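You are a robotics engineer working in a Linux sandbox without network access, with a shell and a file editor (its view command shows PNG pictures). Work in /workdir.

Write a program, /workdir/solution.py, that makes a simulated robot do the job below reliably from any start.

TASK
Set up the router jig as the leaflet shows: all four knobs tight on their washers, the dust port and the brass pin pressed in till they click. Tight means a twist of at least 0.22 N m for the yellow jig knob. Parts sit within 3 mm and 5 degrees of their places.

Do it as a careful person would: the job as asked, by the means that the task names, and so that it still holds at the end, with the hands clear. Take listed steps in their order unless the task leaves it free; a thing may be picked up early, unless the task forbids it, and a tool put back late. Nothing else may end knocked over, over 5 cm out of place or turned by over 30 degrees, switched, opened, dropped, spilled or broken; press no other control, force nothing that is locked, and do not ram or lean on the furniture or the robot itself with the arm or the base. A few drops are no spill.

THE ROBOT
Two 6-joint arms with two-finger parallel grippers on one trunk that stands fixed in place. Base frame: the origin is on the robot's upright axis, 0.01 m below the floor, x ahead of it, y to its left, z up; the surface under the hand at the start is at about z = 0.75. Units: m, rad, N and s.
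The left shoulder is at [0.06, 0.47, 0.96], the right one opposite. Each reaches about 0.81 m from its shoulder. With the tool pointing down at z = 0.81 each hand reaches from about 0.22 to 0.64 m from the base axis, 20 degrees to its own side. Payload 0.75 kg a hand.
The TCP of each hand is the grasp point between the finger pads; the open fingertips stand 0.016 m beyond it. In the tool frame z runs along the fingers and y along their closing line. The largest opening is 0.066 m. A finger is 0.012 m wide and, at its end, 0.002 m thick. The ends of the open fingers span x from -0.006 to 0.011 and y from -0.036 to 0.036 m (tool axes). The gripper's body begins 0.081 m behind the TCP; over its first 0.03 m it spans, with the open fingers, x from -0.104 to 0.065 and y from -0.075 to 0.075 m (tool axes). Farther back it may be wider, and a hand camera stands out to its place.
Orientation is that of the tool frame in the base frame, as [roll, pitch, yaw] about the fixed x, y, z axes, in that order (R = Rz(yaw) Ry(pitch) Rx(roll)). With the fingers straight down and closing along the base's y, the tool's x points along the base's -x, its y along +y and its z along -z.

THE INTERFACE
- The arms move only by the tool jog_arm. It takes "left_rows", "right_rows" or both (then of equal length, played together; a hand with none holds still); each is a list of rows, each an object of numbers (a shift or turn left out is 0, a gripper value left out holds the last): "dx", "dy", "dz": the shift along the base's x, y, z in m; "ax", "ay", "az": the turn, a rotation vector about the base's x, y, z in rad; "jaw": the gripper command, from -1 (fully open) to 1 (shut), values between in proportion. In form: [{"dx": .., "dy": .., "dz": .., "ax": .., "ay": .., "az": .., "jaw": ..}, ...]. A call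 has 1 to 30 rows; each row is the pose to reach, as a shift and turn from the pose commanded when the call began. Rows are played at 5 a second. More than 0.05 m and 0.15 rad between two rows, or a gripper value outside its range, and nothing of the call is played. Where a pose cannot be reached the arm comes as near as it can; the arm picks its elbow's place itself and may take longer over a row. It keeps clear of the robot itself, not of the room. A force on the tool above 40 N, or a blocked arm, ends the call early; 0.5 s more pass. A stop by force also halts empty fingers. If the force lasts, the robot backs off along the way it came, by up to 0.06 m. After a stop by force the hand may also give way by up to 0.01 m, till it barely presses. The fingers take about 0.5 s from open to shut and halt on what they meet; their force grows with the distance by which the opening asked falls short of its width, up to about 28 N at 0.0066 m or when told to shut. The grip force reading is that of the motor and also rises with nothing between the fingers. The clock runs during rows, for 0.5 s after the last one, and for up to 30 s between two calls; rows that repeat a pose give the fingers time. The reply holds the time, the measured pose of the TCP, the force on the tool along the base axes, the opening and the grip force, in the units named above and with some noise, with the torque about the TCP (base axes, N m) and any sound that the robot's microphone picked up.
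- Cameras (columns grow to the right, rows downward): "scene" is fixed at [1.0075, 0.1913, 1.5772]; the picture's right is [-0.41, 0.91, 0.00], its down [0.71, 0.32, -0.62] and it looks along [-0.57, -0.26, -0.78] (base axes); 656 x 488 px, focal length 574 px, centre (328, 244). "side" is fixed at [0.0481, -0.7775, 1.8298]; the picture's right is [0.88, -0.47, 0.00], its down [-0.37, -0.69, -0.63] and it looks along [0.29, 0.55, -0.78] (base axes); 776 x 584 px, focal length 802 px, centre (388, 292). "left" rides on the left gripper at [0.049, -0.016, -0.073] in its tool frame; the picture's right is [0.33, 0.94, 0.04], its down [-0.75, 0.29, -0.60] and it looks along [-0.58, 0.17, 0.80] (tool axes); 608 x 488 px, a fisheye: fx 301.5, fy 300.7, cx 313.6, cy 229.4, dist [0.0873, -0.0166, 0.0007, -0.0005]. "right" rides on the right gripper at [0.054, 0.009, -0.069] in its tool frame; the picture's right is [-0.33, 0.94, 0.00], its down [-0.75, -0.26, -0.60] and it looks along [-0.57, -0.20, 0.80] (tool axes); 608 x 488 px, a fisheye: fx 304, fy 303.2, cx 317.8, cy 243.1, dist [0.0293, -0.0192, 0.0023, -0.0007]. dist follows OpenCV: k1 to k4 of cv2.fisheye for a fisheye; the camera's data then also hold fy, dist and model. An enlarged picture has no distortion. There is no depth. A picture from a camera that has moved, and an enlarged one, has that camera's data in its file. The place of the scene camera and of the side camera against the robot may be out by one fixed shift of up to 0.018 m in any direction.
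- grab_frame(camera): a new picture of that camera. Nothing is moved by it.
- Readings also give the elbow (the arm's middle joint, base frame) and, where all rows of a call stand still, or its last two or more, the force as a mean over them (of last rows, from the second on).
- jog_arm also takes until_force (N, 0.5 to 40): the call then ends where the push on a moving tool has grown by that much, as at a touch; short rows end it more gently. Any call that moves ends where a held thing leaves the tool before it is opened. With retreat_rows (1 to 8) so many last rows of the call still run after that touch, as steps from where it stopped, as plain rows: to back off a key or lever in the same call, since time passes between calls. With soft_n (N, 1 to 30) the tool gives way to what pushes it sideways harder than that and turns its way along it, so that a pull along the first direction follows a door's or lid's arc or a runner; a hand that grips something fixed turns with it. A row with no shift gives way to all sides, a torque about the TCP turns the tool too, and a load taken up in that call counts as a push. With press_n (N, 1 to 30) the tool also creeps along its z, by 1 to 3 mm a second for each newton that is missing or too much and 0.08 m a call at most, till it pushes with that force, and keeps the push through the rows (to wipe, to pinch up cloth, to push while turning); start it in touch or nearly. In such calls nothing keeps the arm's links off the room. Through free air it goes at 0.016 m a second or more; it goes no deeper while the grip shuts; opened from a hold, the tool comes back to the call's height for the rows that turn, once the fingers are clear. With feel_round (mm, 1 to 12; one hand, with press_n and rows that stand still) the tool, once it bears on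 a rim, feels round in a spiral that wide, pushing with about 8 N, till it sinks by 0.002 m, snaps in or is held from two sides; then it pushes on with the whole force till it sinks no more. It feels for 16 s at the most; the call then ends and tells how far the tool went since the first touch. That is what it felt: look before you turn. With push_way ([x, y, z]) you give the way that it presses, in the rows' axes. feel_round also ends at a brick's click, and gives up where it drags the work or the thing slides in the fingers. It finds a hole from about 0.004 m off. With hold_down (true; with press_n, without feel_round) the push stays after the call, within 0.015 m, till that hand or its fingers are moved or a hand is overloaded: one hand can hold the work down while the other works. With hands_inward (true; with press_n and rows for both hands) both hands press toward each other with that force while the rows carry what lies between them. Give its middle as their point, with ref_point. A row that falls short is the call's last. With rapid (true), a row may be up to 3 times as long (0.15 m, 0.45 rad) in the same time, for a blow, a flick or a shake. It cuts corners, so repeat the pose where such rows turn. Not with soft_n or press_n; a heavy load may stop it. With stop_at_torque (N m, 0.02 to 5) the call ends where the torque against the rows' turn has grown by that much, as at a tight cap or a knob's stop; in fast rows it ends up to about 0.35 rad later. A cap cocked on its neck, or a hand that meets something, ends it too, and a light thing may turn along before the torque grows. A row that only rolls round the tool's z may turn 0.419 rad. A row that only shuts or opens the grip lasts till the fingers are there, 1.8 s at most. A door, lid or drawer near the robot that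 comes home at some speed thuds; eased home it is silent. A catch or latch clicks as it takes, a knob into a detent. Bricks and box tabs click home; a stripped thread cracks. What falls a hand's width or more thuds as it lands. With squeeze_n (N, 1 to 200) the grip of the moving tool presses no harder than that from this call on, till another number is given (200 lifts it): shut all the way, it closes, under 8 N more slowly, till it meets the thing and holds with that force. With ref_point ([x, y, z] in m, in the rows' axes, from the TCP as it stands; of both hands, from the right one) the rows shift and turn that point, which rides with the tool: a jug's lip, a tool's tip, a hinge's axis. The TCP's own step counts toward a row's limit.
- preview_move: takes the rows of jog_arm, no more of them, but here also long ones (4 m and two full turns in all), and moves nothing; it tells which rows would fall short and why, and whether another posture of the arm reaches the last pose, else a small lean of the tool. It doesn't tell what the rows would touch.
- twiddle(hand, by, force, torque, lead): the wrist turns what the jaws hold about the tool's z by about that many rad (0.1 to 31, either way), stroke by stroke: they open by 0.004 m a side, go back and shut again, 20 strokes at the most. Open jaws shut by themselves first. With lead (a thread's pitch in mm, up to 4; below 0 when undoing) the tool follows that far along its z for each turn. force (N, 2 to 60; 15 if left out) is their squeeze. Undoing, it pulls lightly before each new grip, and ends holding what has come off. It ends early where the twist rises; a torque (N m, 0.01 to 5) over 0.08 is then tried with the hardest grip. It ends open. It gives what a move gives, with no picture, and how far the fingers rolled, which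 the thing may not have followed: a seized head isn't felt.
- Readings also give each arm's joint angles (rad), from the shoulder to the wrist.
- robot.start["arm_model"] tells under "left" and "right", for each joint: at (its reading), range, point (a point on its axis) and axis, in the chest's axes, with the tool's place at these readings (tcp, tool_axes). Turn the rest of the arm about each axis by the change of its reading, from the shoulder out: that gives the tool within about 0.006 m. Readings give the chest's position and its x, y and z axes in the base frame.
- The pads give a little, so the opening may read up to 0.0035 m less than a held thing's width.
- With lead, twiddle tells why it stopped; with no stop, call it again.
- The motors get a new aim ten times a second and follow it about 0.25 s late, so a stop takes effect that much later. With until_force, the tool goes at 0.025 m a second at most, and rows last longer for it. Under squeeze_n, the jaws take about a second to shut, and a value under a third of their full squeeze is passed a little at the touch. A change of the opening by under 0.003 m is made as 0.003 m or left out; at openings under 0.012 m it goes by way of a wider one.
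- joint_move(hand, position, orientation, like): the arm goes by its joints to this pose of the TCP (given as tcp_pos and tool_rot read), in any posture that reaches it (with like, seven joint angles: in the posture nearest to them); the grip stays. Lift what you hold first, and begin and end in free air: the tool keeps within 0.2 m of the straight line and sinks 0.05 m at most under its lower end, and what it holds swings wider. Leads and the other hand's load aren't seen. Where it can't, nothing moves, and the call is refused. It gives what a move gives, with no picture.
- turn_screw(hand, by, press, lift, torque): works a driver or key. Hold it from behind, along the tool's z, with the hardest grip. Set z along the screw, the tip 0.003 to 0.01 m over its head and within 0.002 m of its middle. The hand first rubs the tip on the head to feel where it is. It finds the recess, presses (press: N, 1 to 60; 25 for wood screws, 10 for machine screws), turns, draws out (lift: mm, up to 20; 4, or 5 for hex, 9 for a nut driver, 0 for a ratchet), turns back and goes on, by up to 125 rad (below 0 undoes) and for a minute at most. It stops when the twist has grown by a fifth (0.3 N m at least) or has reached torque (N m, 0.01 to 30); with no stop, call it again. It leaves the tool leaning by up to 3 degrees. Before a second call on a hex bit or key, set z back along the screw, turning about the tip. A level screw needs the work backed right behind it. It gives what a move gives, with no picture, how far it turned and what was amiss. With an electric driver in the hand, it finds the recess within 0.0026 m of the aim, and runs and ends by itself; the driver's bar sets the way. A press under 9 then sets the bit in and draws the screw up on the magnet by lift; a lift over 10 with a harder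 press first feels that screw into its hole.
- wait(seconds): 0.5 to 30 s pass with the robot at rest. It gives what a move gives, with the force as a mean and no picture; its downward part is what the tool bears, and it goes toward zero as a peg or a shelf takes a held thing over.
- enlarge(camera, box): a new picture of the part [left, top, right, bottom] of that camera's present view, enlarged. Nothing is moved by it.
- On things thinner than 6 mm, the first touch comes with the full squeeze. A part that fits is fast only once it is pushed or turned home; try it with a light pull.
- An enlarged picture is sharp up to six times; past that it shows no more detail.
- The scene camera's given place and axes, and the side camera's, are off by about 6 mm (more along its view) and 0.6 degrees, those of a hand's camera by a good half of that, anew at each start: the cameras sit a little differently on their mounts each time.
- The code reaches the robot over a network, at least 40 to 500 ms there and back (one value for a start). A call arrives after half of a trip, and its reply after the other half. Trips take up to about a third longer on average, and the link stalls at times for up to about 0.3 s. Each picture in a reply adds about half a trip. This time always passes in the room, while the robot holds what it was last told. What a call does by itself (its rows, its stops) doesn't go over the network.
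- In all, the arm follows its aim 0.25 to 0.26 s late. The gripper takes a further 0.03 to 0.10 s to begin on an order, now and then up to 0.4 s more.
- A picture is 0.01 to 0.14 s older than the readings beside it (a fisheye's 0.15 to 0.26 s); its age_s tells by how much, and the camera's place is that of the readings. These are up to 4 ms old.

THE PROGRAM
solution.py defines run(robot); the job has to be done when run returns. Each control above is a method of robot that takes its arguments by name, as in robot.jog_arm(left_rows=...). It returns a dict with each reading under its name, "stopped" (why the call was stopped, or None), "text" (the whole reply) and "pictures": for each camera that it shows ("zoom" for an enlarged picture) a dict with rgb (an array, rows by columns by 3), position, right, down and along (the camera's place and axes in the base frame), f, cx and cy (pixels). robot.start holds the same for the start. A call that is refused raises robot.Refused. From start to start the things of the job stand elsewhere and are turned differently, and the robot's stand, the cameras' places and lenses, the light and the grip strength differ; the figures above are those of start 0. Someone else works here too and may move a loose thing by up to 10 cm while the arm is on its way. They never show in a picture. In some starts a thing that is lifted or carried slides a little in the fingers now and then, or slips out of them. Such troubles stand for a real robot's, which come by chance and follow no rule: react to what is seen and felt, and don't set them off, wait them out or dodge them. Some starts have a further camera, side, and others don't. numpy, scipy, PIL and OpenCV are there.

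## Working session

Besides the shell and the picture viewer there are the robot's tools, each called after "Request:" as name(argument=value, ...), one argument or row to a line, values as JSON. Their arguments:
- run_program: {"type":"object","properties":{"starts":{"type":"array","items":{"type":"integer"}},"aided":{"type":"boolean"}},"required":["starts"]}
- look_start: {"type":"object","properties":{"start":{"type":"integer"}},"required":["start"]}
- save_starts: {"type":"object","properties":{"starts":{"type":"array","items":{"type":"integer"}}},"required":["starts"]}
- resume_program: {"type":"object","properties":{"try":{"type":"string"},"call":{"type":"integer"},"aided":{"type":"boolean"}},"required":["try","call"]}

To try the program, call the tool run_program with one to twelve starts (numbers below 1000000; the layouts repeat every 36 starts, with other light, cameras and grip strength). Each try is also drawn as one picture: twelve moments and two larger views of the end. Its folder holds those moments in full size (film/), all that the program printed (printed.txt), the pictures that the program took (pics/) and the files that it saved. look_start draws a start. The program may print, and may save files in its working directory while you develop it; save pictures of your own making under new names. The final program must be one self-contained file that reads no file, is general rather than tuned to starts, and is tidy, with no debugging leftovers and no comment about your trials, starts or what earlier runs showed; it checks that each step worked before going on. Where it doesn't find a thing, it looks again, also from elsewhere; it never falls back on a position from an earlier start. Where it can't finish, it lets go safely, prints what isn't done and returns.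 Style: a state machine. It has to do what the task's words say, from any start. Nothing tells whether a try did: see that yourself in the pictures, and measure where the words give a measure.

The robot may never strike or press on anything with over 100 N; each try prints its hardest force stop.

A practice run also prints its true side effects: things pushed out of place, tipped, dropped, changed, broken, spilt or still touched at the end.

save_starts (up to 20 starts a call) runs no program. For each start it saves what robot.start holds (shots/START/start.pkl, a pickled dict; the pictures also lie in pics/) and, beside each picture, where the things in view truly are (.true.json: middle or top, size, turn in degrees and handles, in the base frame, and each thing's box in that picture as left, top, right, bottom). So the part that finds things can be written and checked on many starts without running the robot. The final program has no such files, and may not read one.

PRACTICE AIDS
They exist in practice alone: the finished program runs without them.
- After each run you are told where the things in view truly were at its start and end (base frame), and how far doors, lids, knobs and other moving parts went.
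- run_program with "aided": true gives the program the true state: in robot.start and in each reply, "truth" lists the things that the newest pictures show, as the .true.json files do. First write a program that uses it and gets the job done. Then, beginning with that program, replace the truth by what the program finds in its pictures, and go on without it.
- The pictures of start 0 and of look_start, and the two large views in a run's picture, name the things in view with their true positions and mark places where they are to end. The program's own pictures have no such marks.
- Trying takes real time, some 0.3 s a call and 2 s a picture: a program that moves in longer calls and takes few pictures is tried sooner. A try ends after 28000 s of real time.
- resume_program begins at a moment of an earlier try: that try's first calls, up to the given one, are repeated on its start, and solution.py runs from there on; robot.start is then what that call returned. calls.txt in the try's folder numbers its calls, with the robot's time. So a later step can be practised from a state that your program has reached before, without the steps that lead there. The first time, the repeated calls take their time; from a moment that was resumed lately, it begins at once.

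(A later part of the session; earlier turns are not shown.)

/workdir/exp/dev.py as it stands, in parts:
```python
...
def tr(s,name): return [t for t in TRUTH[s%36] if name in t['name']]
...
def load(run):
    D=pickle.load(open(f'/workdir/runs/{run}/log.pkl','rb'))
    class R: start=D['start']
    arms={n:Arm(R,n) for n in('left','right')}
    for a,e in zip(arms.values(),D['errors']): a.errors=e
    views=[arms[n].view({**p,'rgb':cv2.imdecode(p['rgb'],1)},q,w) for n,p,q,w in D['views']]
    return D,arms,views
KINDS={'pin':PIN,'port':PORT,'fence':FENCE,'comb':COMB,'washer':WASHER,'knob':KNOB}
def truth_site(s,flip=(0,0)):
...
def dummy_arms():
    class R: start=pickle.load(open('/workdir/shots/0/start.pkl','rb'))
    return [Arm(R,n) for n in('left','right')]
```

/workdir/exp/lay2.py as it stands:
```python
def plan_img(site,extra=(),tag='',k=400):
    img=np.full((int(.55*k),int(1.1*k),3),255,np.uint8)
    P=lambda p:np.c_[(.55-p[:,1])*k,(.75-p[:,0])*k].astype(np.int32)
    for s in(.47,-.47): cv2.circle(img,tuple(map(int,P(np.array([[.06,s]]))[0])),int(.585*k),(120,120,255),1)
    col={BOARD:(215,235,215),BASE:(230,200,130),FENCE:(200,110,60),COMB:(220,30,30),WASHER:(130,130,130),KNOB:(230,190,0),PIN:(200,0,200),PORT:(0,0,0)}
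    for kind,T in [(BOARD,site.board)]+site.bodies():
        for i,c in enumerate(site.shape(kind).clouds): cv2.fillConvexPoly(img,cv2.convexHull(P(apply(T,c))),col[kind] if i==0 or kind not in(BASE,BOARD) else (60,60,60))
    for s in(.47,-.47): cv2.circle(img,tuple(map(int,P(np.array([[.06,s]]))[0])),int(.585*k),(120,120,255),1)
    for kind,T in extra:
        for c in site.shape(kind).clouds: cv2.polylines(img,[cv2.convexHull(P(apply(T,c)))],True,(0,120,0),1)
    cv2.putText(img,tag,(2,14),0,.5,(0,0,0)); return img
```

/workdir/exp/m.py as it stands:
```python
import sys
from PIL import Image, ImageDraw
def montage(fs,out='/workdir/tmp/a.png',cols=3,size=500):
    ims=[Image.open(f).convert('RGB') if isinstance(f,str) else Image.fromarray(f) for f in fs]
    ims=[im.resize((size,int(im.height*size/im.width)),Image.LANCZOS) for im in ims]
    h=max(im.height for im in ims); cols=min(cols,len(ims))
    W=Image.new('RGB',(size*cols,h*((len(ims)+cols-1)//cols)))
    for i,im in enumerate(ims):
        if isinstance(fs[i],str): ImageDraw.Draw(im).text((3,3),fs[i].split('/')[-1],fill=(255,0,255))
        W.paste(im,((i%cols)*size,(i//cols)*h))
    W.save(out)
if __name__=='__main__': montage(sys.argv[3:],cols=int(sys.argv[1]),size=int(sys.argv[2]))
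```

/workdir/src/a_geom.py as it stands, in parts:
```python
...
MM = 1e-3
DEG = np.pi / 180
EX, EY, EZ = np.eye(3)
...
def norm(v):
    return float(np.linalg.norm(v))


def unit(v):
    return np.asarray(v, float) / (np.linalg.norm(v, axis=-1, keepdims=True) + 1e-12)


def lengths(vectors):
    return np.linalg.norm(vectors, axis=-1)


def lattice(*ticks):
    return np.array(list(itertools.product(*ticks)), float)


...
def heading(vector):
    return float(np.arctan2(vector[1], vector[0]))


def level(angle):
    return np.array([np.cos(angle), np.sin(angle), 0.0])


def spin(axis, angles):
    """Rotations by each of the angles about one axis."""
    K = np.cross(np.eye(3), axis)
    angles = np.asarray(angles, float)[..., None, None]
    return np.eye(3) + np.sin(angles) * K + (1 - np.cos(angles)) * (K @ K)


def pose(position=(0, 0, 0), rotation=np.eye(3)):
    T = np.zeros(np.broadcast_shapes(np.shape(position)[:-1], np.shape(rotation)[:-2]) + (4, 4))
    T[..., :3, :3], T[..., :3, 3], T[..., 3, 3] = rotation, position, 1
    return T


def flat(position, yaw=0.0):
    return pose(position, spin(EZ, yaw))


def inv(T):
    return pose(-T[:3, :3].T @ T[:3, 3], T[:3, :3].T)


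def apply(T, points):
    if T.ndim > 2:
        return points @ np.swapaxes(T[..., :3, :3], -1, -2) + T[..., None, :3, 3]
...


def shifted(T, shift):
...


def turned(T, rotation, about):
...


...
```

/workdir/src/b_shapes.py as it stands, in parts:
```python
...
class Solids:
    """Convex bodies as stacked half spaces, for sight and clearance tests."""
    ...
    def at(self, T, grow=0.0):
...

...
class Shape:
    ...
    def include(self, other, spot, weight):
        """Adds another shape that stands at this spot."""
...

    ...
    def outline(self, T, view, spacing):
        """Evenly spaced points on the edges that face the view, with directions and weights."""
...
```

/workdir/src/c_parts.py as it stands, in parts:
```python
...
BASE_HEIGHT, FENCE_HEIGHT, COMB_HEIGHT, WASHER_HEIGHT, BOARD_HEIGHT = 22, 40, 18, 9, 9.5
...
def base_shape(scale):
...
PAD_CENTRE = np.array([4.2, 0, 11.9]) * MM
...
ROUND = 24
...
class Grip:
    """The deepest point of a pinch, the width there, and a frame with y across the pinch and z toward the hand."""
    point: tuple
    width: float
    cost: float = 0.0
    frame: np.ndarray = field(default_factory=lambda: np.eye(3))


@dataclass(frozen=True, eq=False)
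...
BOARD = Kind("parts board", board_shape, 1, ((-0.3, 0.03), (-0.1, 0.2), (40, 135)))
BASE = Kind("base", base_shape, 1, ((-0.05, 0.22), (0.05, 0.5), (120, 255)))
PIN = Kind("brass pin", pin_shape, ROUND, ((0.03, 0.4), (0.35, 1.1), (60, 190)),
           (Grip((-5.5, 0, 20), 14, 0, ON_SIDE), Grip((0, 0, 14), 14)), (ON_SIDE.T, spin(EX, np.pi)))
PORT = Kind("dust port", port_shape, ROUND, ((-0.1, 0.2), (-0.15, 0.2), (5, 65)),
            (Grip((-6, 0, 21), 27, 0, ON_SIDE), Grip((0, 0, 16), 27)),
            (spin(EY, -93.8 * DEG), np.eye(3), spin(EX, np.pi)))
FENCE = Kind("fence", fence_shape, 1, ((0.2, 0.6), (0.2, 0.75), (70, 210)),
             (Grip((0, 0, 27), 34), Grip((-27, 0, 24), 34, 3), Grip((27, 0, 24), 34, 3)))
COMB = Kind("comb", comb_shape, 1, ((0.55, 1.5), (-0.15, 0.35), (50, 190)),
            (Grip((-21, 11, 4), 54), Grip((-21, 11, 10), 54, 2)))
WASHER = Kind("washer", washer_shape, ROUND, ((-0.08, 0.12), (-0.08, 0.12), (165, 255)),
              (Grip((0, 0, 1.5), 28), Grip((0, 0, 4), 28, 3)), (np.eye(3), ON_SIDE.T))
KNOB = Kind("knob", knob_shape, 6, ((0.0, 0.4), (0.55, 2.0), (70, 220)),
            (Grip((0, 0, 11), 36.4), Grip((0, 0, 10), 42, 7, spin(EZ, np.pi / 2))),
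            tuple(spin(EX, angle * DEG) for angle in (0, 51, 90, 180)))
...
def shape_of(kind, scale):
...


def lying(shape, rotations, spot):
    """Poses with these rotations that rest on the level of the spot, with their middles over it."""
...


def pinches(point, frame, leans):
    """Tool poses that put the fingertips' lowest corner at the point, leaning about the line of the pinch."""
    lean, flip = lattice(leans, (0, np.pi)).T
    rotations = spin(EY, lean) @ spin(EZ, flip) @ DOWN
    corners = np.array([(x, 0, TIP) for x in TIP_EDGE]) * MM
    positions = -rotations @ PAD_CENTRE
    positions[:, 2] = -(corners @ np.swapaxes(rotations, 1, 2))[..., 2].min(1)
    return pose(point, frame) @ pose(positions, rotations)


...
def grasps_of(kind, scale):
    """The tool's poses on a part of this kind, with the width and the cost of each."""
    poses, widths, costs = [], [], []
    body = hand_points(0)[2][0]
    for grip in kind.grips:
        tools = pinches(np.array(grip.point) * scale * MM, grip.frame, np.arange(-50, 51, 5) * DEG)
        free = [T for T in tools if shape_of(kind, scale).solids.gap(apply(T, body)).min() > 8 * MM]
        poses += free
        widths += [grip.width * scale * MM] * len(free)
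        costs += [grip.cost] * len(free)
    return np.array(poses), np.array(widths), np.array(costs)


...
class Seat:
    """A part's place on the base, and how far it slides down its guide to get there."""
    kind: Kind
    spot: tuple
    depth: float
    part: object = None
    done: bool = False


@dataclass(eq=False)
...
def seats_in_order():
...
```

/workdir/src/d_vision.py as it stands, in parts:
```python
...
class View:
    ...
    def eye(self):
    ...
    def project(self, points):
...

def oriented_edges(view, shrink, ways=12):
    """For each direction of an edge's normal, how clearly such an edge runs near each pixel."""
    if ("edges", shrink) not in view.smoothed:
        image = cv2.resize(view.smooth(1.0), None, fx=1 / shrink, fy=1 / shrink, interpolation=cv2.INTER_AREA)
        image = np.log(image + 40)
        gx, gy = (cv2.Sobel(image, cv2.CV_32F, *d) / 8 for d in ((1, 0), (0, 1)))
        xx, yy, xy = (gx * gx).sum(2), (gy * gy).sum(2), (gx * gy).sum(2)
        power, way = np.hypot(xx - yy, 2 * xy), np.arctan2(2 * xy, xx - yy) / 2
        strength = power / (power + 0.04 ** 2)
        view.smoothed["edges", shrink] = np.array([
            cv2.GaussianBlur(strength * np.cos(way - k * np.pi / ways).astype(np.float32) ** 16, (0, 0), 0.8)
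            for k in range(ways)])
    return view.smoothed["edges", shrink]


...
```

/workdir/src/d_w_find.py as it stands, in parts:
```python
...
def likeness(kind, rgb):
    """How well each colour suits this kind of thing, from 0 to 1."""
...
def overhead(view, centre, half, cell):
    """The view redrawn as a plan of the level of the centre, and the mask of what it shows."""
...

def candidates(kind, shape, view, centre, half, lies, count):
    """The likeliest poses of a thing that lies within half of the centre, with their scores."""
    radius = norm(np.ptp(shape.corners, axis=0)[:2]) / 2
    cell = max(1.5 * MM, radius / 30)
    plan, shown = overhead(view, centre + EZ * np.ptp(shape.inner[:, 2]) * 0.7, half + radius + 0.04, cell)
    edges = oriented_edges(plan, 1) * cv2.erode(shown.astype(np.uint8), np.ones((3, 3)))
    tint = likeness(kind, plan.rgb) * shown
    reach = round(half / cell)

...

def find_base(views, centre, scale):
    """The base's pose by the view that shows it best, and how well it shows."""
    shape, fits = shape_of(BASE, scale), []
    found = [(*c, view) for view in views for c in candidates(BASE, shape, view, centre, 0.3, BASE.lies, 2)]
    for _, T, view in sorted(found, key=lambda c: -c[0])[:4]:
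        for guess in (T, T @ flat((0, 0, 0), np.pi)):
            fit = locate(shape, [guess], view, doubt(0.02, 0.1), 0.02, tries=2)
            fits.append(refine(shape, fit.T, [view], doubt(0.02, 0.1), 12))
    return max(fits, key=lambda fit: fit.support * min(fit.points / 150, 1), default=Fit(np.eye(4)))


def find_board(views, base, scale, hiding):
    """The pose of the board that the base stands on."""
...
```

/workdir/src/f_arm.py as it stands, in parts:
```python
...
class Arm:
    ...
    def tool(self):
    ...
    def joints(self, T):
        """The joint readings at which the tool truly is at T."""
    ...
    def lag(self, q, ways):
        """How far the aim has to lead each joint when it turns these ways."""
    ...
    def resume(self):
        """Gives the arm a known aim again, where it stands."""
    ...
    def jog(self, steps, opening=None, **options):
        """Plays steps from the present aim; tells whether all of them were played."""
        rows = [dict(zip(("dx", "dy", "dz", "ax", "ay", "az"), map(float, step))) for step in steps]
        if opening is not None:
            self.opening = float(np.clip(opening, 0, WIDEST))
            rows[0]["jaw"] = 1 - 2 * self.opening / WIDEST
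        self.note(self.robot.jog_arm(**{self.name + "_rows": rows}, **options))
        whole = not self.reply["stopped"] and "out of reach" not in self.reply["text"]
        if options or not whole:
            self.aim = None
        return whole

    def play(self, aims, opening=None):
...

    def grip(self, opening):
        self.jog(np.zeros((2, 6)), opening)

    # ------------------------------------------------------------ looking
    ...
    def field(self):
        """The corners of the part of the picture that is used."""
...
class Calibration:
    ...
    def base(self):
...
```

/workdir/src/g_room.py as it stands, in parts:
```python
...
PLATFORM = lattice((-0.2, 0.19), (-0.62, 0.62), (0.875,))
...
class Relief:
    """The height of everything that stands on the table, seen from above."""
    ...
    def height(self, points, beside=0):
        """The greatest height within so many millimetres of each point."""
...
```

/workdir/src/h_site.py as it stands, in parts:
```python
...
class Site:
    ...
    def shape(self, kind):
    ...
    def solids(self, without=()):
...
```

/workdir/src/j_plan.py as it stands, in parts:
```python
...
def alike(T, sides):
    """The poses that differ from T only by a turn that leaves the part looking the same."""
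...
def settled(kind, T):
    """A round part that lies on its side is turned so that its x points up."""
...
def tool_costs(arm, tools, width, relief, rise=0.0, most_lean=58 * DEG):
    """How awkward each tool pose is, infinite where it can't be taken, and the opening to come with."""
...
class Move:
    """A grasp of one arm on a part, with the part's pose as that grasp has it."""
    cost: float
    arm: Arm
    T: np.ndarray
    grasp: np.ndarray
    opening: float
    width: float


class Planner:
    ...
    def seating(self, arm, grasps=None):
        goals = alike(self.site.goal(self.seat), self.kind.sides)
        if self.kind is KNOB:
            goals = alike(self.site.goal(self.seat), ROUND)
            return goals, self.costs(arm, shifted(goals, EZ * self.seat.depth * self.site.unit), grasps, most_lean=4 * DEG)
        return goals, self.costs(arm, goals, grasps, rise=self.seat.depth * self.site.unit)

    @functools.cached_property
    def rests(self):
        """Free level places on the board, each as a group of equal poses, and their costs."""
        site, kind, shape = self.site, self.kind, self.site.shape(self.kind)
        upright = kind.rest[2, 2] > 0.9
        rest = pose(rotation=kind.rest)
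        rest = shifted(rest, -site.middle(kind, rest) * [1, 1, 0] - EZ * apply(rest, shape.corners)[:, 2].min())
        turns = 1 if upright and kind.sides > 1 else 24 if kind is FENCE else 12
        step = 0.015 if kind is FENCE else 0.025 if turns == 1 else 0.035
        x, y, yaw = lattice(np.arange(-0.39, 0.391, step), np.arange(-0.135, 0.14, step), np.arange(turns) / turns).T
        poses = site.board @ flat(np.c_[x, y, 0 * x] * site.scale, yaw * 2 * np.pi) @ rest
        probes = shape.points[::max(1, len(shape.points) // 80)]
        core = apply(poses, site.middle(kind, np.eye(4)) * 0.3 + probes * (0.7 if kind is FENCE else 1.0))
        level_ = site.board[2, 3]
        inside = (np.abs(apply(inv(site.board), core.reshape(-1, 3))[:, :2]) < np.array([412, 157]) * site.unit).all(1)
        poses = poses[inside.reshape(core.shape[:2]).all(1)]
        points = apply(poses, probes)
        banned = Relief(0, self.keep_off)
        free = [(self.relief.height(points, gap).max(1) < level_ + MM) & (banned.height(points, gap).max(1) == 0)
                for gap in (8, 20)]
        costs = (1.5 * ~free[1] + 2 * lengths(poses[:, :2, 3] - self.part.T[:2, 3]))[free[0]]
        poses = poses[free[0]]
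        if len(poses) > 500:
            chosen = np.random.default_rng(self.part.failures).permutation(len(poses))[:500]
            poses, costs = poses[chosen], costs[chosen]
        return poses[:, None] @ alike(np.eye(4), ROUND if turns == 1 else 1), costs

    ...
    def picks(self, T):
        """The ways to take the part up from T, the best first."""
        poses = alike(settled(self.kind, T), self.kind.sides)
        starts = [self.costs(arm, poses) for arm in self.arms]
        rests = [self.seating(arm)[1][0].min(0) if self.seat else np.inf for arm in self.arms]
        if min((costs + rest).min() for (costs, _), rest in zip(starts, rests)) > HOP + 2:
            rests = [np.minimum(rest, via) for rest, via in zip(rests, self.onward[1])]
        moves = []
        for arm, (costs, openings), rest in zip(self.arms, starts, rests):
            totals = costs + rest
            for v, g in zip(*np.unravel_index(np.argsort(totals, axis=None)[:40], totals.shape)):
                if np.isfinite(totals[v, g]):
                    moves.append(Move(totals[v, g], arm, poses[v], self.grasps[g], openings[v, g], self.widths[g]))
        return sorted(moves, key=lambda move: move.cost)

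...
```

View /workdir/tmp/a.png

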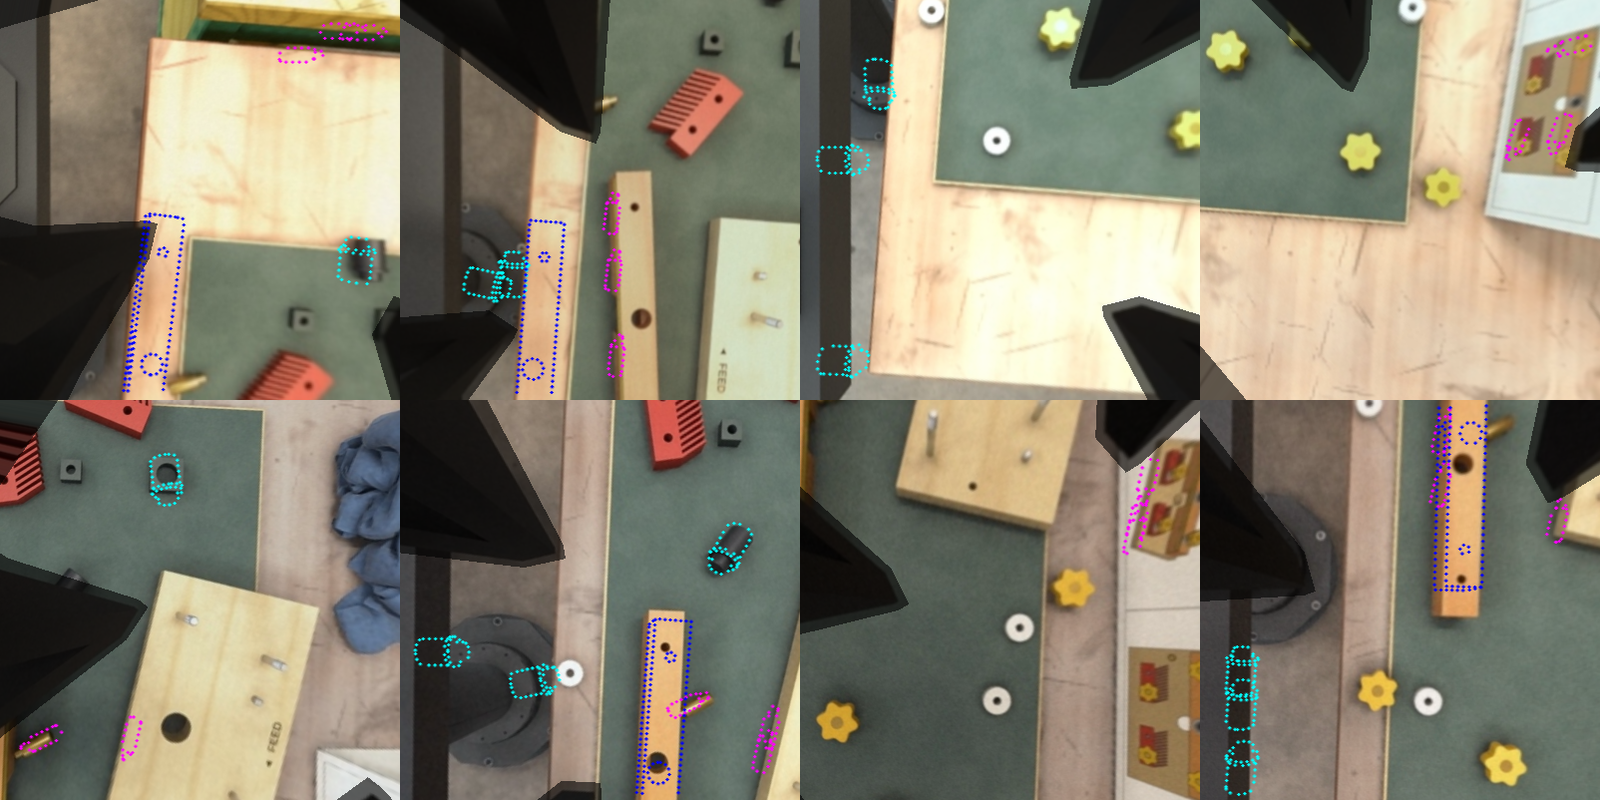

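```bash
cd /workdir; python3 - <<'E'
s=open('src/d_w_find.py').read()
a=s.index('def candidates('); b=s.index('def find_base(')
s=s[:a]+'''def candidates(kind, shape, view, centre, half, lies, count, known=()):
    """The likeliest poses of a thing within half of the centre and clear of the known bodies, with their scores."""
    radius = norm(np.ptp(shape.corners, axis=0)[:2]) / 2
    cell = max(1.5 * MM, radius / 30)
    plan, shown = overhead(view, centre + EZ * np.ptp(shape.inner[:, 2]) * 0.7, half + radius + 0.04, cell)
    edges = oriented_edges(plan, 1, faint=0.07) * cv2.erode(shown.astype(np.uint8), np.ones((3, 3)))
    tint = likeness(kind, plan.rgb) * shown
    for cloud in known:
        cv2.fillConvexPoly(tint, cv2.convexHull(plan.project(cloud).clip(-2e4, 2e4).astype(np.int32)), 0)
    reach = round(half / cell)

    def gather(layers, pixels, weights):
        spots = np.clip(np.rint(pixels).astype(int), reach, len(shown) - reach - 1)
        return sum(layer[v - reach:v + reach + 1, u - reach:u + reach + 1] * np.float32(weight)
                   for layer, (u, v), weight in zip(layers, spots, weights / weights.sum()))

    poses, scores = [], []
    for lie in lies:
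        sides = kind.sides if abs(lie[2, 2]) > 0.99 else 1
        yaws = np.linspace(0, 2 * np.pi / sides, int(2 * np.pi / sides * radius / (3.5 * cell)) + 1, endpoint=False)
        size = np.ptp(shape.corners @ lie.T, axis=0)[:2]
        for yaw, T in zip(yaws, lying(shape, spin(EZ, yaws) @ lie, centre)):
            points, directions, weights = shape.outline(T, plan, 2.5)
            world, inner = apply(T, points), apply(T, shape.inner[::len(shape.inner) // 20 + 1])
            pixels, normals = plan.project(world), plan.normals(world, directions @ T[:3, :3].T)
            ways = np.rint(np.arctan2(normals[:, 1], normals[:, 0]) / np.pi * len(edges)).astype(int) % len(edges)
            x, y = (((world - centre) @ spin(EZ, yaw))[:, :2] / size).T
            quarters = np.rint(np.arctan2(y, x) / np.pi * 2) % 4
            outlined = [gather([edges[k] for k in ways[quarters == q]], pixels[quarters == q], weights[quarters == q])
                        for q in np.unique(quarters)]
            filled = gather([tint] * len(inner), plan.project(inner), np.ones(len(inner)))
            poses.append(T)
            scores.append((np.min(outlined, axis=0) + np.mean(outlined, axis=0)) / 2 * filled ** 2)
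    best, which = np.max(scores, axis=0), np.argmax(scores, axis=0)
    apart = 2 * round(0.7 * radius / cell) + 1
    peaks = np.where(best >= cv2.dilate(best, np.ones((apart, apart))), best, 0)
    rows, columns = np.unravel_index(np.argsort(-peaks, axis=None)[:count], peaks.shape)
    return [(peaks[v, u], shifted(poses[which[v, u]], np.array([u - reach, reach - v, 0]) * cell))
            for v, u in zip(rows, columns) if peaks[v, u] > 0]


'''+s[b:]
open('src/d_w_find.py','w').write(s)
s=open('src/d_vision.py').read()
s=s.replace('def oriented_edges(view, shrink, ways=12):','def oriented_edges(view, shrink, faint=0.04, ways=12):').replace('power + 0.04 ** 2','power + faint ** 2')
open('src/d_vision.py','w').write(s)
E
cat > /tmp/an.py <<'E'
exec(open('/workdir/exp/dev.py').read())
for run,s in(('007_start0',0),('007_start5',5)):
    D,arms,views=load(run); b=tr(s,'base')[0]; bd=tr(s,'board')[0]
    B=flat(D['place'][:3],D['place'][3]); sc=D['scale']
    f=find_board(views[:5]+views[11:16],B,sc,shape_of(BASE,sc).solids.at(B,.002))
    known=[apply(B,c) for c in shape_of(BASE,sc).clouds]+[apply(f.T,c) for c in shape_of(BOARD,sc).clouds[1:]]+[lattice((-.2,.19),(-.7,.7),(.83,.875)),lattice((-.2,.22),(-.7,.7),(.75,))]
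    for i,(x,y) in zip([0,1,2,3,4,11,12,13,14,15],[(.4,.35),(.5,.35),(.5,.18),(.4,.14),(.45,0),(.4,-.35),(.5,-.35),(.5,-.18),(.4,-.14),(.45,0)]):
        t=time.time(); out=[]; kn=list(known)
        for n in('fence','comb','knob','washer','port','pin'):
            k=KINDS[n]; sh=shape_of(k,sc)
            for sc_,T in candidates(k,sh,views[i],np.array([x,y,f.T[2,3]]),.22,k.lies[:1],4,kn):
                m=apply(T,sh.inner.mean(0)); d=min(norm(m[:2]-t_['centre'][:2]) for t_ in tr(s,n))
                if sc_>.1 or d<.02: out.append(f"{n}:{sc_:.2f}{'*' if d<.02 else ''}")
                if d<.02: kn+=[apply(T,c) for c in sh.clouds]
        print(i,round(time.time()-t,1),' '.join(out))
E
python3 /tmp/an.py
```

```text
0 1.8 fence:0.11 comb:0.25* port:0.20* pin:0.27* pin:0.19 pin:0.18 pin:0.17
1 1.8 fence:0.14 comb:0.34* comb:0.23* port:0.13* port:0.11 pin:0.38 pin:0.22* pin:0.21 pin:0.20
2 1.8 fence:0.13 comb:0.23* comb:0.12* port:0.13 pin:0.25 pin:0.22* pin:0.20 pin:0.18
3 1.8 fence:0.15 comb:0.29* comb:0.20* port:0.27* port:0.22 port:0.21 pin:0.16 pin:0.15 pin:0.14 pin:0.14
4 1.8 fence:0.19* knob:0.14* washer:0.50* washer:0.42* port:0.18 port:0.16 port:0.14 port:0.12
11 1.8 knob:0.28* knob:0.16* knob:0.03* washer:0.58* washer:0.32*
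12 1.8 knob:0.43* knob:0.26* knob:0.24* washer:0.56* washer:0.48* pin:0.13 pin:0.12 pin:0.12 pin:0.12
13 1.9 fence:0.08* knob:0.61* knob:0.56* knob:0.50* knob:0.35* washer:0.54* washer:0.43* pin:0.14 pin:0.11 pin:0.11 pin:0.11
14 1.8 knob:0.24* knob:0.21* washer:0.55* washer:0.41* washer:0.40* washer:0.10*
15 1.8 fence:0.15* comb:0.19* knob:0.08* washer:0.49* washer:0.41* pin:0.23
0 1.8 comb:0.33* port:0.19 port:0.17
1 1.8 comb:0.40* comb:0.32* port:0.12
2 1.8 fence:0.12* comb:0.22* port:0.13 pin:0.42* pin:0.11
3 1.7 fence:0.33* comb:0.38* comb:0.08* washer:0.54* port:0.33* port:0.16 port:0.14 port:0.14 pin:0.17*
4 1.7 fence:0.13 knob:0.31* knob:0.13* knob:0.11 washer:0.63* port:0.31* port:0.17 port:0.16 port:0.16 pin:0.18 pin:0.18 pin:0.18 pin:0.17
11 1.7 knob:0.40* knob:0.24* knob:0.00* washer:0.57* washer:0.57* port:0.20 port:0.17 port:0.15 port:0.15
12 1.6 knob:0.50* knob:0.47* knob:0.23* washer:0.62* washer:0.61* washer:0.60* pin:0.26 pin:0.23 pin:0.23 pin:0.20
13 1.6 knob:0.61* knob:0.36* knob:0.12* washer:0.63* washer:0.61* washer:0.60* port:0.12 port:0.11 port:0.10 pin:0.46* pin:0.38 pin:0.34 pin:0.29
14 1.6 fence:0.34* knob:0.51* knob:0.44* washer:0.62* washer:0.60* washer:0.57* washer:0.49* port:0.13 port:0.11 pin:0.13 pin:0.12*
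15 1.7 fence:0.15* knob:0.34* washer:0.54* port:0.33* port:0.19 pin:0.19* pin:0.10
```

```bash
cd /workdir; python3 - <<'E'
def sub(f,a,b):
    s=open(f).read(); assert s.count(a)==1,(f,a,s.count(a)); open(f,'w').write(s.replace(a,b))
f='src/c_parts.py'
sub(f,'''    frame: np.ndarray = field(default_factory=lambda: np.eye(3))
''','''    frame: np.ndarray = field(default_factory=lambda: np.eye(3))
    on_axis: bool = False
''')
sub(f,'(Grip((0, 0, 11), 36.4), Grip','(Grip((0, 0, 11), 36.4, on_axis=True), Grip')
sub(f,'def pinches(point, frame, leans):','def pinches(point, frame, leans, on_axis=False):')
sub(f,'positions = -rotations @ PAD_CENTRE','positions = -rotations @ (PAD_CENTRE * [not on_axis, 1, 1])')
sub(f,'np.arange(-50, 51, 5) * DEG)','np.arange(-50, 51, 5) * DEG, grip.on_axis)')
sub(f,'''    part: object = None
    done: bool = False
''','''    part: object = None
    done: bool = False
    setbacks: int = 0
''')
f='src/f_arm.py'
sub(f,'''        if options or not whole:
''','''        if "press_n" in options or not whole:
''')
sub(f,'''    def grip(self, opening):
        self.jog(np.zeros((2, 6)), opening)
''','''    def haul(self, tools):
        """Drags a load through these poses, leading it by as much as the joints give."""
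        path = self.joints(tools)
        ways, strain = np.sign(path[-1] - self.reading), np.zeros(6)
        for k in range(len(path) + 4):
            q = path[min(k, len(path) - 1)]
            self.play([q + self.lag(q, ways) + strain] * 2)
            strain = np.clip(strain + 0.5 * (q - self.reading), -0.12, 0.12)
            if k >= len(path) - 1 and norm((self.tool - tools[-1])[:3, 3]) < 4 * MM:
                break
        self.relax()

    def relax(self):
        """Stops pushing on whatever the tool touches."""
        if self.aim is None:
            self.resume()
        self.play([self.reading + self.lag(self.reading, 0)])
        self.ways = np.zeros(6)

    def roll(self, angle, pace, **options):
        """Turns the last joint alone, clockwise as seen along the tool; tells whether it went all the way."""
        if self.aim is None:
            self.resume()
        angles = np.linspace(0, angle, int(abs(angle) / pace) + 2)[1:]
        if not self.jog(np.outer(angles, np.r_[0, 0, 0, self.chain.tool(self.aim)[:3, 2]]), **options):
            return False
        self.aim[5] += self.chain.side * angle
        return True

    def grip(self, opening):
        self.jog(np.zeros((2, 6)), opening)
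''')
E
cat > src/h_site.py <<'E'

# ---------------------------------------------------------------- what is known of the table

def backdrop(front, points=np.zeros((0, 3))):
    """A stepped slope that stands for the leaflet and all else behind the front line and these points."""
    clouds = []
    for y in np.arange(-0.75, 0.75, 0.03):
        foot = np.max(points[:, 0] + 0.02 - 0.3 * np.maximum(np.abs(points[:, 1] - y) - 0.05, 0),
                      initial=front[0, 3] + 0.045 + (front[1, 3] - y) * front[1, 0])
        for z in (0.02, 0.05, 0.09, 0.13, 0.18, 0.23, 0.29):
            clouds.append(lattice((foot + 0.5 * (z - 0.02), 1.1), (y - 0.016, y + 0.016), (front[2, 3] + z,)))
    return clouds


class Site:
    """Where the board, the base and the parts are believed to be."""

    def __init__(self, scale, board, base):
        self.scale, self.board, self.base = scale, board, base
        self.unit = scale * MM
        self.seats = seats_in_order()
        self.loose = []
        self.trodden = np.zeros((0, 3))
        self.jigs = {}
        self.tread(BASE, base)

    @property
    def table(self):
        return self.board[2, 3] - BOARD_HEIGHT * self.unit

    def shape(self, kind):
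        return shape_of(kind, self.scale)

    def goal(self, seat):
        return self.base @ pose(np.array(seat.spot) * self.unit)

    def middle(self, kind, T):
        corners = self.shape(kind).corners
        return apply(T, (corners.min(0) + corners.max(0)) / 2)

    def missing(self, kind):
        """How many parts of this kind are neither on the jig nor known to lie anywhere."""
        return sum(s.kind is kind and not s.part for s in self.seats) - sum(p.kind is kind for p in self.loose)

    def tread(self, kind, T):
        """Notes that the room where this thing stands is not part of the backdrop."""
        self.trodden = np.r_[self.trodden, apply(T, self.shape(kind).corners)]

    def set_base(self, T):
        self.base = flat(np.r_[T[:2, 3], self.base[2, 3]], heading(T[:, 0]))

    def jig(self):
        """The shape of the base with the fence and the combs that are on it."""
        mounted = tuple(seat for seat in self.seats if seat.part and seat.kind.sides == 1)
        if mounted not in self.jigs:
            self.jigs[mounted] = base_shape(self.scale)
            for seat in mounted:
                self.jigs[mounted].include(self.shape(seat.kind), seat.spot, 0.5)
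        return self.jigs[mounted]

    def bodies(self, without=()):
        """The kind and the pose of everything on the board."""
        bodies = [(part.kind, part.T) for part in self.loose if part not in without]
        if BASE not in without:
            bodies += [(BASE, self.base)]
        for seat in self.seats:
            if seat.part and seat not in without:
                bodies += [(seat.kind, self.goal(seat) @ flat((0, 0, 0), turn * DEG))
                           for turn in ((0, 30) if seat.kind is KNOB else (0,))]
        return bodies

    def solids(self, without=()):
        return sum((self.shape(kind).solids.at(T, 1.0 * MM) for kind, T in self.bodies(without)), Solids())

    def clouds(self, without=()):
        """The corners of the convex bodies of everything on the board, its holders included."""
        holders = [apply(self.board, cloud) for cloud in self.shape(BOARD).clouds[1:]]
        return holders + [apply(T, cloud) for kind, T in self.bodies(without) for cloud in self.shape(kind).clouds]

    def relief(self, without=(), inset=0.0):
        slab = self.shape(BOARD).clouds[0]
        away = self.board[:3, 1] * np.sign(self.board[0, 1])
        front = flat(self.board[:3, 3] + away * slab[:, 1].max(), heading(away))
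        slab = apply(self.board, slab - np.sign(slab) * [inset, inset, 0])
        return Relief(self.table, [slab, PLATFORM] + self.clouds(without) + backdrop(front, self.trodden))

    def grounded(self, kind, T, eye, without=()):
        """T slid along the line of sight till the part rests on what is under it, and how far it had to sink."""
        points = apply(T, self.shape(kind).points)
        heights = self.relief(without, inset=4 * MM).height(points)
        gaps = points[:, 2] - np.where(heights > points[:, 2] + 7 * MM, self.table, heights)
        sight = unit(self.middle(kind, T) - eye)
        return shifted(T, sight * np.clip(gaps.min(), -7 * MM, 7 * MM) / max(-sight[2], 0.5)), gaps.min()

E
python3 - <<'E'
def sub(f,a,b):
    s=open(f).read(); assert s.count(a)==1,(f,a,s.count(a)); open(f,'w').write(s.replace(a,b))
f='/workdir/src/j_plan.py'
sub(f,'''    """A grasp of one arm on a part, with the part's pose as that grasp has it."""''','''    """A grasp of one arm on a part, with the part's pose as it will be in the shut fingers."""''')
sub(f,'''            goals = alike(self.site.goal(self.seat), ROUND)
            return goals, self.costs(arm, shifted(goals, EZ * self.seat.depth * self.site.unit), grasps, most_lean=4 * DEG)
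''','''            goals = alike(self.site.goal(self.seat), ROUND)
            tops = shifted(goals, EZ * self.seat.depth * self.site.unit)
            costs, openings = self.costs(arm, tops, grasps, most_lean=4 * DEG)
            if grasps is not None:
                costs += 0.3 * np.nan_to_num(arm.chain.side * arm.joints(tops[:, None] @ grasps)[..., 5] + np.pi)
            return goals, (costs, openings)
''')
sub(f,'''        upright = kind.rest[2, 2] > 0.9
        rest = pose(rotation=kind.rest)
        rest = shifted(rest, -site.middle(kind, rest) * [1, 1, 0] - EZ * apply(rest, shape.corners)[:, 2].min())
''','''        upright, rest = kind.lies[0][2, 2] > 0.9, lying(shape, kind.lies[0], np.zeros(3))
''')
sub(f,'''        poses = alike(settled(self.kind, T), self.kind.sides)
        starts = [self.costs(arm, poses) for arm in self.arms]
''','''        poses = alike(settled(self.kind, T), self.kind.sides)
        if self.kind.sides == 1:
            middle = self.site.middle(self.kind, T)
            poses = np.array([turned(T, spin(T[:3, 0], angle * DEG), middle) for angle in (0, -6, 6, -11, 11)])
        starts = [self.costs(arm, poses) for arm in self.arms]
''')
E
cat > src/k_drag.py <<'E'

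# ---------------------------------------------------------------- planning how to draw the base within reach

EASY_REACH = 0.565
LEEWAY = {PIN: (0, 0.11), FENCE: (0.12, 0), PORT: (0, 0.11), COMB: (0.1, 0), WASHER: (0, 0.06), KNOB: (0, 0)}
GYRATION = 0.11
PULL_STEP = 0.0125


def in_frames(places, points):
    """The points' x and y in each of the level frames given by x, y and yaw."""
    dx, dy = np.moveaxis(points[:, :2] - places[..., None, :2], -1, 0)
    cos, sin = np.cos(places[..., 2:]), np.sin(places[..., 2:])
    return np.stack([cos * dx + sin * dy, cos * dy - sin * dx], -1)


def overreach(site, arms, places, seat):
    """How far a seat lies beyond easy reach with the base at these places.

    A leaning hand gains some reach: along the base for the long parts, any way for the round ones."""
    along, around = LEEWAY[seat.kind]
    shoulders = in_frames(places, np.array([arm.chain.shoulder for arm in arms]))
    offsets = np.maximum(np.abs(shoulders - np.array(seat.spot[:2]) * site.unit) - [along, 0], 0)
    return np.maximum(lengths(offsets).min(-1) - around - EASY_REACH, 0)


def place_of(T):
    return np.array([T[0, 3], T[1, 3], heading(T[:, 0])])


def dragged(places, stud, shifts):
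    """Where the base gets to when one of its studs is drawn by a small shift."""
    lever = (spin(EZ, places[..., 2]) @ np.r_[stud, 0])[..., :2]
    across = lever[..., ::-1] * [-1, 1]
    turn = (across * shifts).sum(-1, keepdims=True) / (GYRATION ** 2 + stud @ stud)
    return places + np.concatenate([shifts - turn * across, turn], -1)


@dataclass
class Pull:
    """One pull at a stud: the base's places on the way."""
    seat: Seat
    places: np.ndarray


class Mover:
    """Finds a few pulls at the studs that bring the seats within reach, and the parts that are in the way."""

    def __init__(self, site, arms, urgent, fixed=()):
        self.site, self.arms, self.urgent = site, arms, urgent
        self.half = site.shape(BASE).corners.max(0)[:2]
        self.start = place_of(site.base)
        self.things = [apply(p.T, site.shape(p.kind).points[::len(site.shape(p.kind).points) // 40 + 1]) for p in site.loose]
        self.things += site.clouds()[:2]
        self.tolls = np.array([1000 if p in fixed else 12 if p.kind is FENCE else 2.5 for p in site.loose] + [1000] * 2)
        self.margins = np.minimum(self.gaps(self.start) - 2 * MM, 0.012)
        self.overhang_limit = max(self.overhang(self.start), 0.008)

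    def gaps(self, places):
        return np.stack([(np.abs(in_frames(places, points)) - self.half).max(-1).min(-1) for points in self.things], -1)

    def overhang(self, places):
        corners = apply(inv(self.site.board) @ flat(places * [1, 1, 0], places[..., 2]), self.site.shape(BASE).clouds[0][:4])
        return (np.abs(corners[..., :2]) - self.site.shape(BOARD).corners.max(0)[:2]).max((-1, -2))

    def shortfall(self, places):
        return sum(overreach(self.site, self.arms, places, seat) * (500 if seat in self.urgent else 8)
                   for seat in self.site.seats if not seat.done)

    def grips(self, seat, places):
        """The best arm and tool poses for holding this stud through these places; None if there are none."""
        site, relief = self.site, self.site.relief(without=[BASE])
        floor = max([0] + [s.spot[2] + site.shape(s.kind).corners[:, 2].max() / site.unit for s in site.seats
                           if s.part and norm(np.subtract(s.spot, seat.spot)[:2]) < (120 if s.kind is FENCE else 1)
                           and (s.kind is not FENCE or s.spot[1] == seat.spot[1])])
        point = np.array([*seat.spot[:2], floor + 4]) * site.unit
        grasps = np.concatenate([pinches(point, spin(EZ, yaw * DEG), np.arange(-50, 51, 10) * DEG) for yaw in range(0, 180, 15)])
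        tools = flat(np.c_[places[:, :2], np.full(len(places), site.base[2, 3])], places[:, 2])[:, None] @ grasps
        options = []
        for arm in self.arms:
            first = tool_costs(arm, tools[0], 0.014, relief, rise=0.015)[0]
            last = tool_costs(arm, tools[-1], 0.014, Relief(0, [PLATFORM]), rise=0.015)[0]
            costs = np.where(np.abs(arm.joints(tools[0]) - arm.joints(tools[-1])).max(1) < 1.5, first + last, np.inf)
            options.append((costs.min(), arm, tools[:, costs.argmin()]))
        cost, arm, tools = min(options, key=lambda option: option[0])
        return (arm, tools) if np.isfinite(cost) else None

    def plan(self):
        """The pulls, and the parts that have to go before them."""
        site = self.site
        studs = [s for s in site.seats if s.kind is KNOB and not s.part]
        ways = np.array([level(angle * DEG)[:2] for angle in range(0, 360, 15)]) * PULL_STEP
        shoulders = np.array([arm.chain.shoulder for arm in self.arms])
        beam = [(0.0, [], self.start, np.zeros(len(self.things), bool))]
        best = (self.shortfall(self.start) - 1, [], beam[0][3])
        for _ in range(3):
            spent, histories, starts, hits = (np.array(c) if k != 1 else c for k, c in enumerate(zip(*beam)))
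            found = []
            for seat in studs:
                if not histories[0] and not self.grips(seat, starts):
                    continue
                stud, trail = np.array(seat.spot[:2]) * site.unit, [np.repeat(starts[:, None], len(ways), 1)]
                for _ in range(8):
                    trail.append(dragged(trail[-1], stud, ways))
                trail = np.stack(trail, 2)
                hit = np.logical_or.accumulate(self.gaps(trail) < self.margins, axis=2) | hits[:, None, None]
                held = np.maximum.accumulate(lengths(in_frames(trail, shoulders) - stud), axis=2).min(-1) < 0.7
                fair = held & np.logical_and.accumulate(self.overhang(trail) <= self.overhang_limit + MM, axis=2)
                cost = spent[:, None, None] + 1 + 0.012 * seat.spot[2] + 5 * PULL_STEP * np.arange(9)
                total = np.where(fair, cost + hit @ self.tolls + self.shortfall(trail), np.inf)[..., 1:]
                for b, w, n in zip(*np.unravel_index(np.argsort(total, axis=None)[:300], total.shape)):
                    pulls = histories[b] + [Pull(seat, trail[b, w, :n + 2])]
                    found.append((total[b, w, n], cost[b, 0, n + 1], pulls, trail[b, w, n + 1], hit[b, w, n + 1]))
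            distinct = {}
            for option in sorted(found, key=lambda option: option[0]):
                if option[0] < 900:
                    distinct.setdefault(tuple(np.round(option[3] / [0.025, 0.025, 0.15])), option)
            options = list(distinct.values())[:24]
            if not options:
                break
            best = min(best, (options[0][0], options[0][2], options[0][4]), key=lambda option: option[0])
            beam = [option[1:] for option in options]
        return best[1], [part for part, hit in zip(site.loose, best[2]) if hit]

    def swept(self, pulls):
        """The room that the base takes up during these pulls."""
        corners = lattice(*[(-h - 0.015, h + 0.015) for h in self.half], (1,))
        return [apply(flat(place * [1, 1, 0], place[2]), corners) for pull in pulls for place in pull.places]

E
cat > /tmp/an.py <<'E'
exec(open('/workdir/exp/dev.py').read()); exec(open('/workdir/exp/lay2.py').read())
arms=dummy_arms(); ims=[]
for s in range(36):
    site=truth_site(s); S=site.seats; t=time.time(); ex=[]; txt=f'{s}:'
    for p in site.loose: site.tread(p.kind,p.T)
    s0=truth_site(s)
    for stage,urgent in enumerate((S[:2],S[2:])):
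        if stage==1:
            for q in S[:2]: q.part=[p for p in site.loose if p.kind is q.kind][0]; site.loose.remove(q.part); q.done=True
        o=max(overreach(site,arms,place_of(site.base),q) for q in urgent); txt+=f' | {o*1e3:.0f}'
        if o>.012:
            m=Mover(site,arms,urgent); pulls,parts=m.plan()
            if pulls:
                pl=pulls[-1].places[-1]; txt+=f" {len(pulls)}p {'' if m.grips(pulls[0].seat,pulls[0].places) else 'NOGRIP'} {[p.kind.name for p in parts]}"
                site.base=flat([*pl[:2],site.base[2,3]],pl[2]); ex.append((BASE,site.base))
                for p in parts:
                    if p.kind not in(PIN,FENCE): site.loose.remove(p)
            txt+=f' -> {max(overreach(site,arms,place_of(site.base),q) for q in urgent)*1e3:.0f}'
    print(txt,f'{time.time()-t:.1f}s'); ims.append(plan_img(s0,ex[-1:],str(s),330))
montage(ims,cols=5,size=363)
E
python3 /tmp/an.py
```

```text
0: | 5 | 69 1p  [] -> 0 1.3s
1: | 41 1p  [] -> 0 | 53 1p  ['comb'] -> 0 2.8s
2: | 76 1p  [] -> 0 | 69 1p  [] -> 0 2.7s
3: | 46 1p  [] -> 0 | 117 1p  ['dust port'] -> 2 2.7s
4: | 42 1p  [] -> 0 | 79 2p  ['washer'] -> 0 2.7s
5: | 13 1p  [] -> 0 | 84 2p  [] -> 0 2.8s
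6: | 5 | 121 2p  ['knob'] -> 0 1.3s
7: | 49 2p  [] -> 0 | 120 2p  ['comb'] -> 0 2.9s
8: | 68 2p  [] -> 0 | 146 2p  [] -> 0 3.0s
9: | 18 1p  [] -> 0 | 21 1p  [] -> 3 2.9s
10: | 0 | 37 1p  [] -> 1 1.3s
11: | 35 1p  [] -> 0 | 41 1p  [] -> 0 2.9s
12: | 4 | 130 2p  ['knob'] -> 0 1.4s
13: | 0 | 58 2p  [] -> 0 1.5s
14: | 32 1p  [] -> 0 | 60 1p  [] -> 0 3.2s
15: | 17 1p  [] -> 0 | 52 1p  [] -> 0 3.0s
16: | 49 1p  [] -> 0 | 58 1p  [] -> 0 3.0s
17: | 40 1p  [] -> 0 | 65 1p  [] -> 0 2.9s
18: | 0 | 107 1p  [] -> 0 1.4s
19: | 14 1p  [] -> 0 | 94 1p  [] -> 0 3.0s
20: | 59 1p  [] -> 0 | 116 2p  ['knob'] -> 0 2.9s
21: | 0 | 128 2p  ['washer'] -> 0 1.4s
22: | 46 1p  [] -> 0 | 77 2p  ['knob'] -> 0 2.9s
23: | 0 | 155 2p  [] -> 0 1.3s
24: | 25 1p  [] -> 0 | 55 1p  ['washer'] -> 0 3.0s
25: | 70 1p  [] -> 0 | 76 2p  ['comb'] -> 1 2.9s
26: | 0 | 66 2p  [] -> 0 1.4s
27: | 14 1p  [] -> 0 | 112 2p  ['dust port'] -> 0 2.9s
28: | 0 | 48 1p  [] -> 0 1.4s
29: | 40 1p  [] -> 0 | 100 2p  [] -> 0 3.0s
30: | 16 1p  [] -> 0 | 72 1p  [] -> 0 3.0s
31: | 26 1p  [] -> 0 | 74 1p  [] -> 0 2.9s
32: | 0 | 110 2p  [] -> 0 1.4s
33: | 0 | 96 2p  [] -> 0 1.5s
34: | 0 | 120 2p  [] -> 0 1.5s
35: | 0 | 148 2p  [] -> 0 1.4s
```

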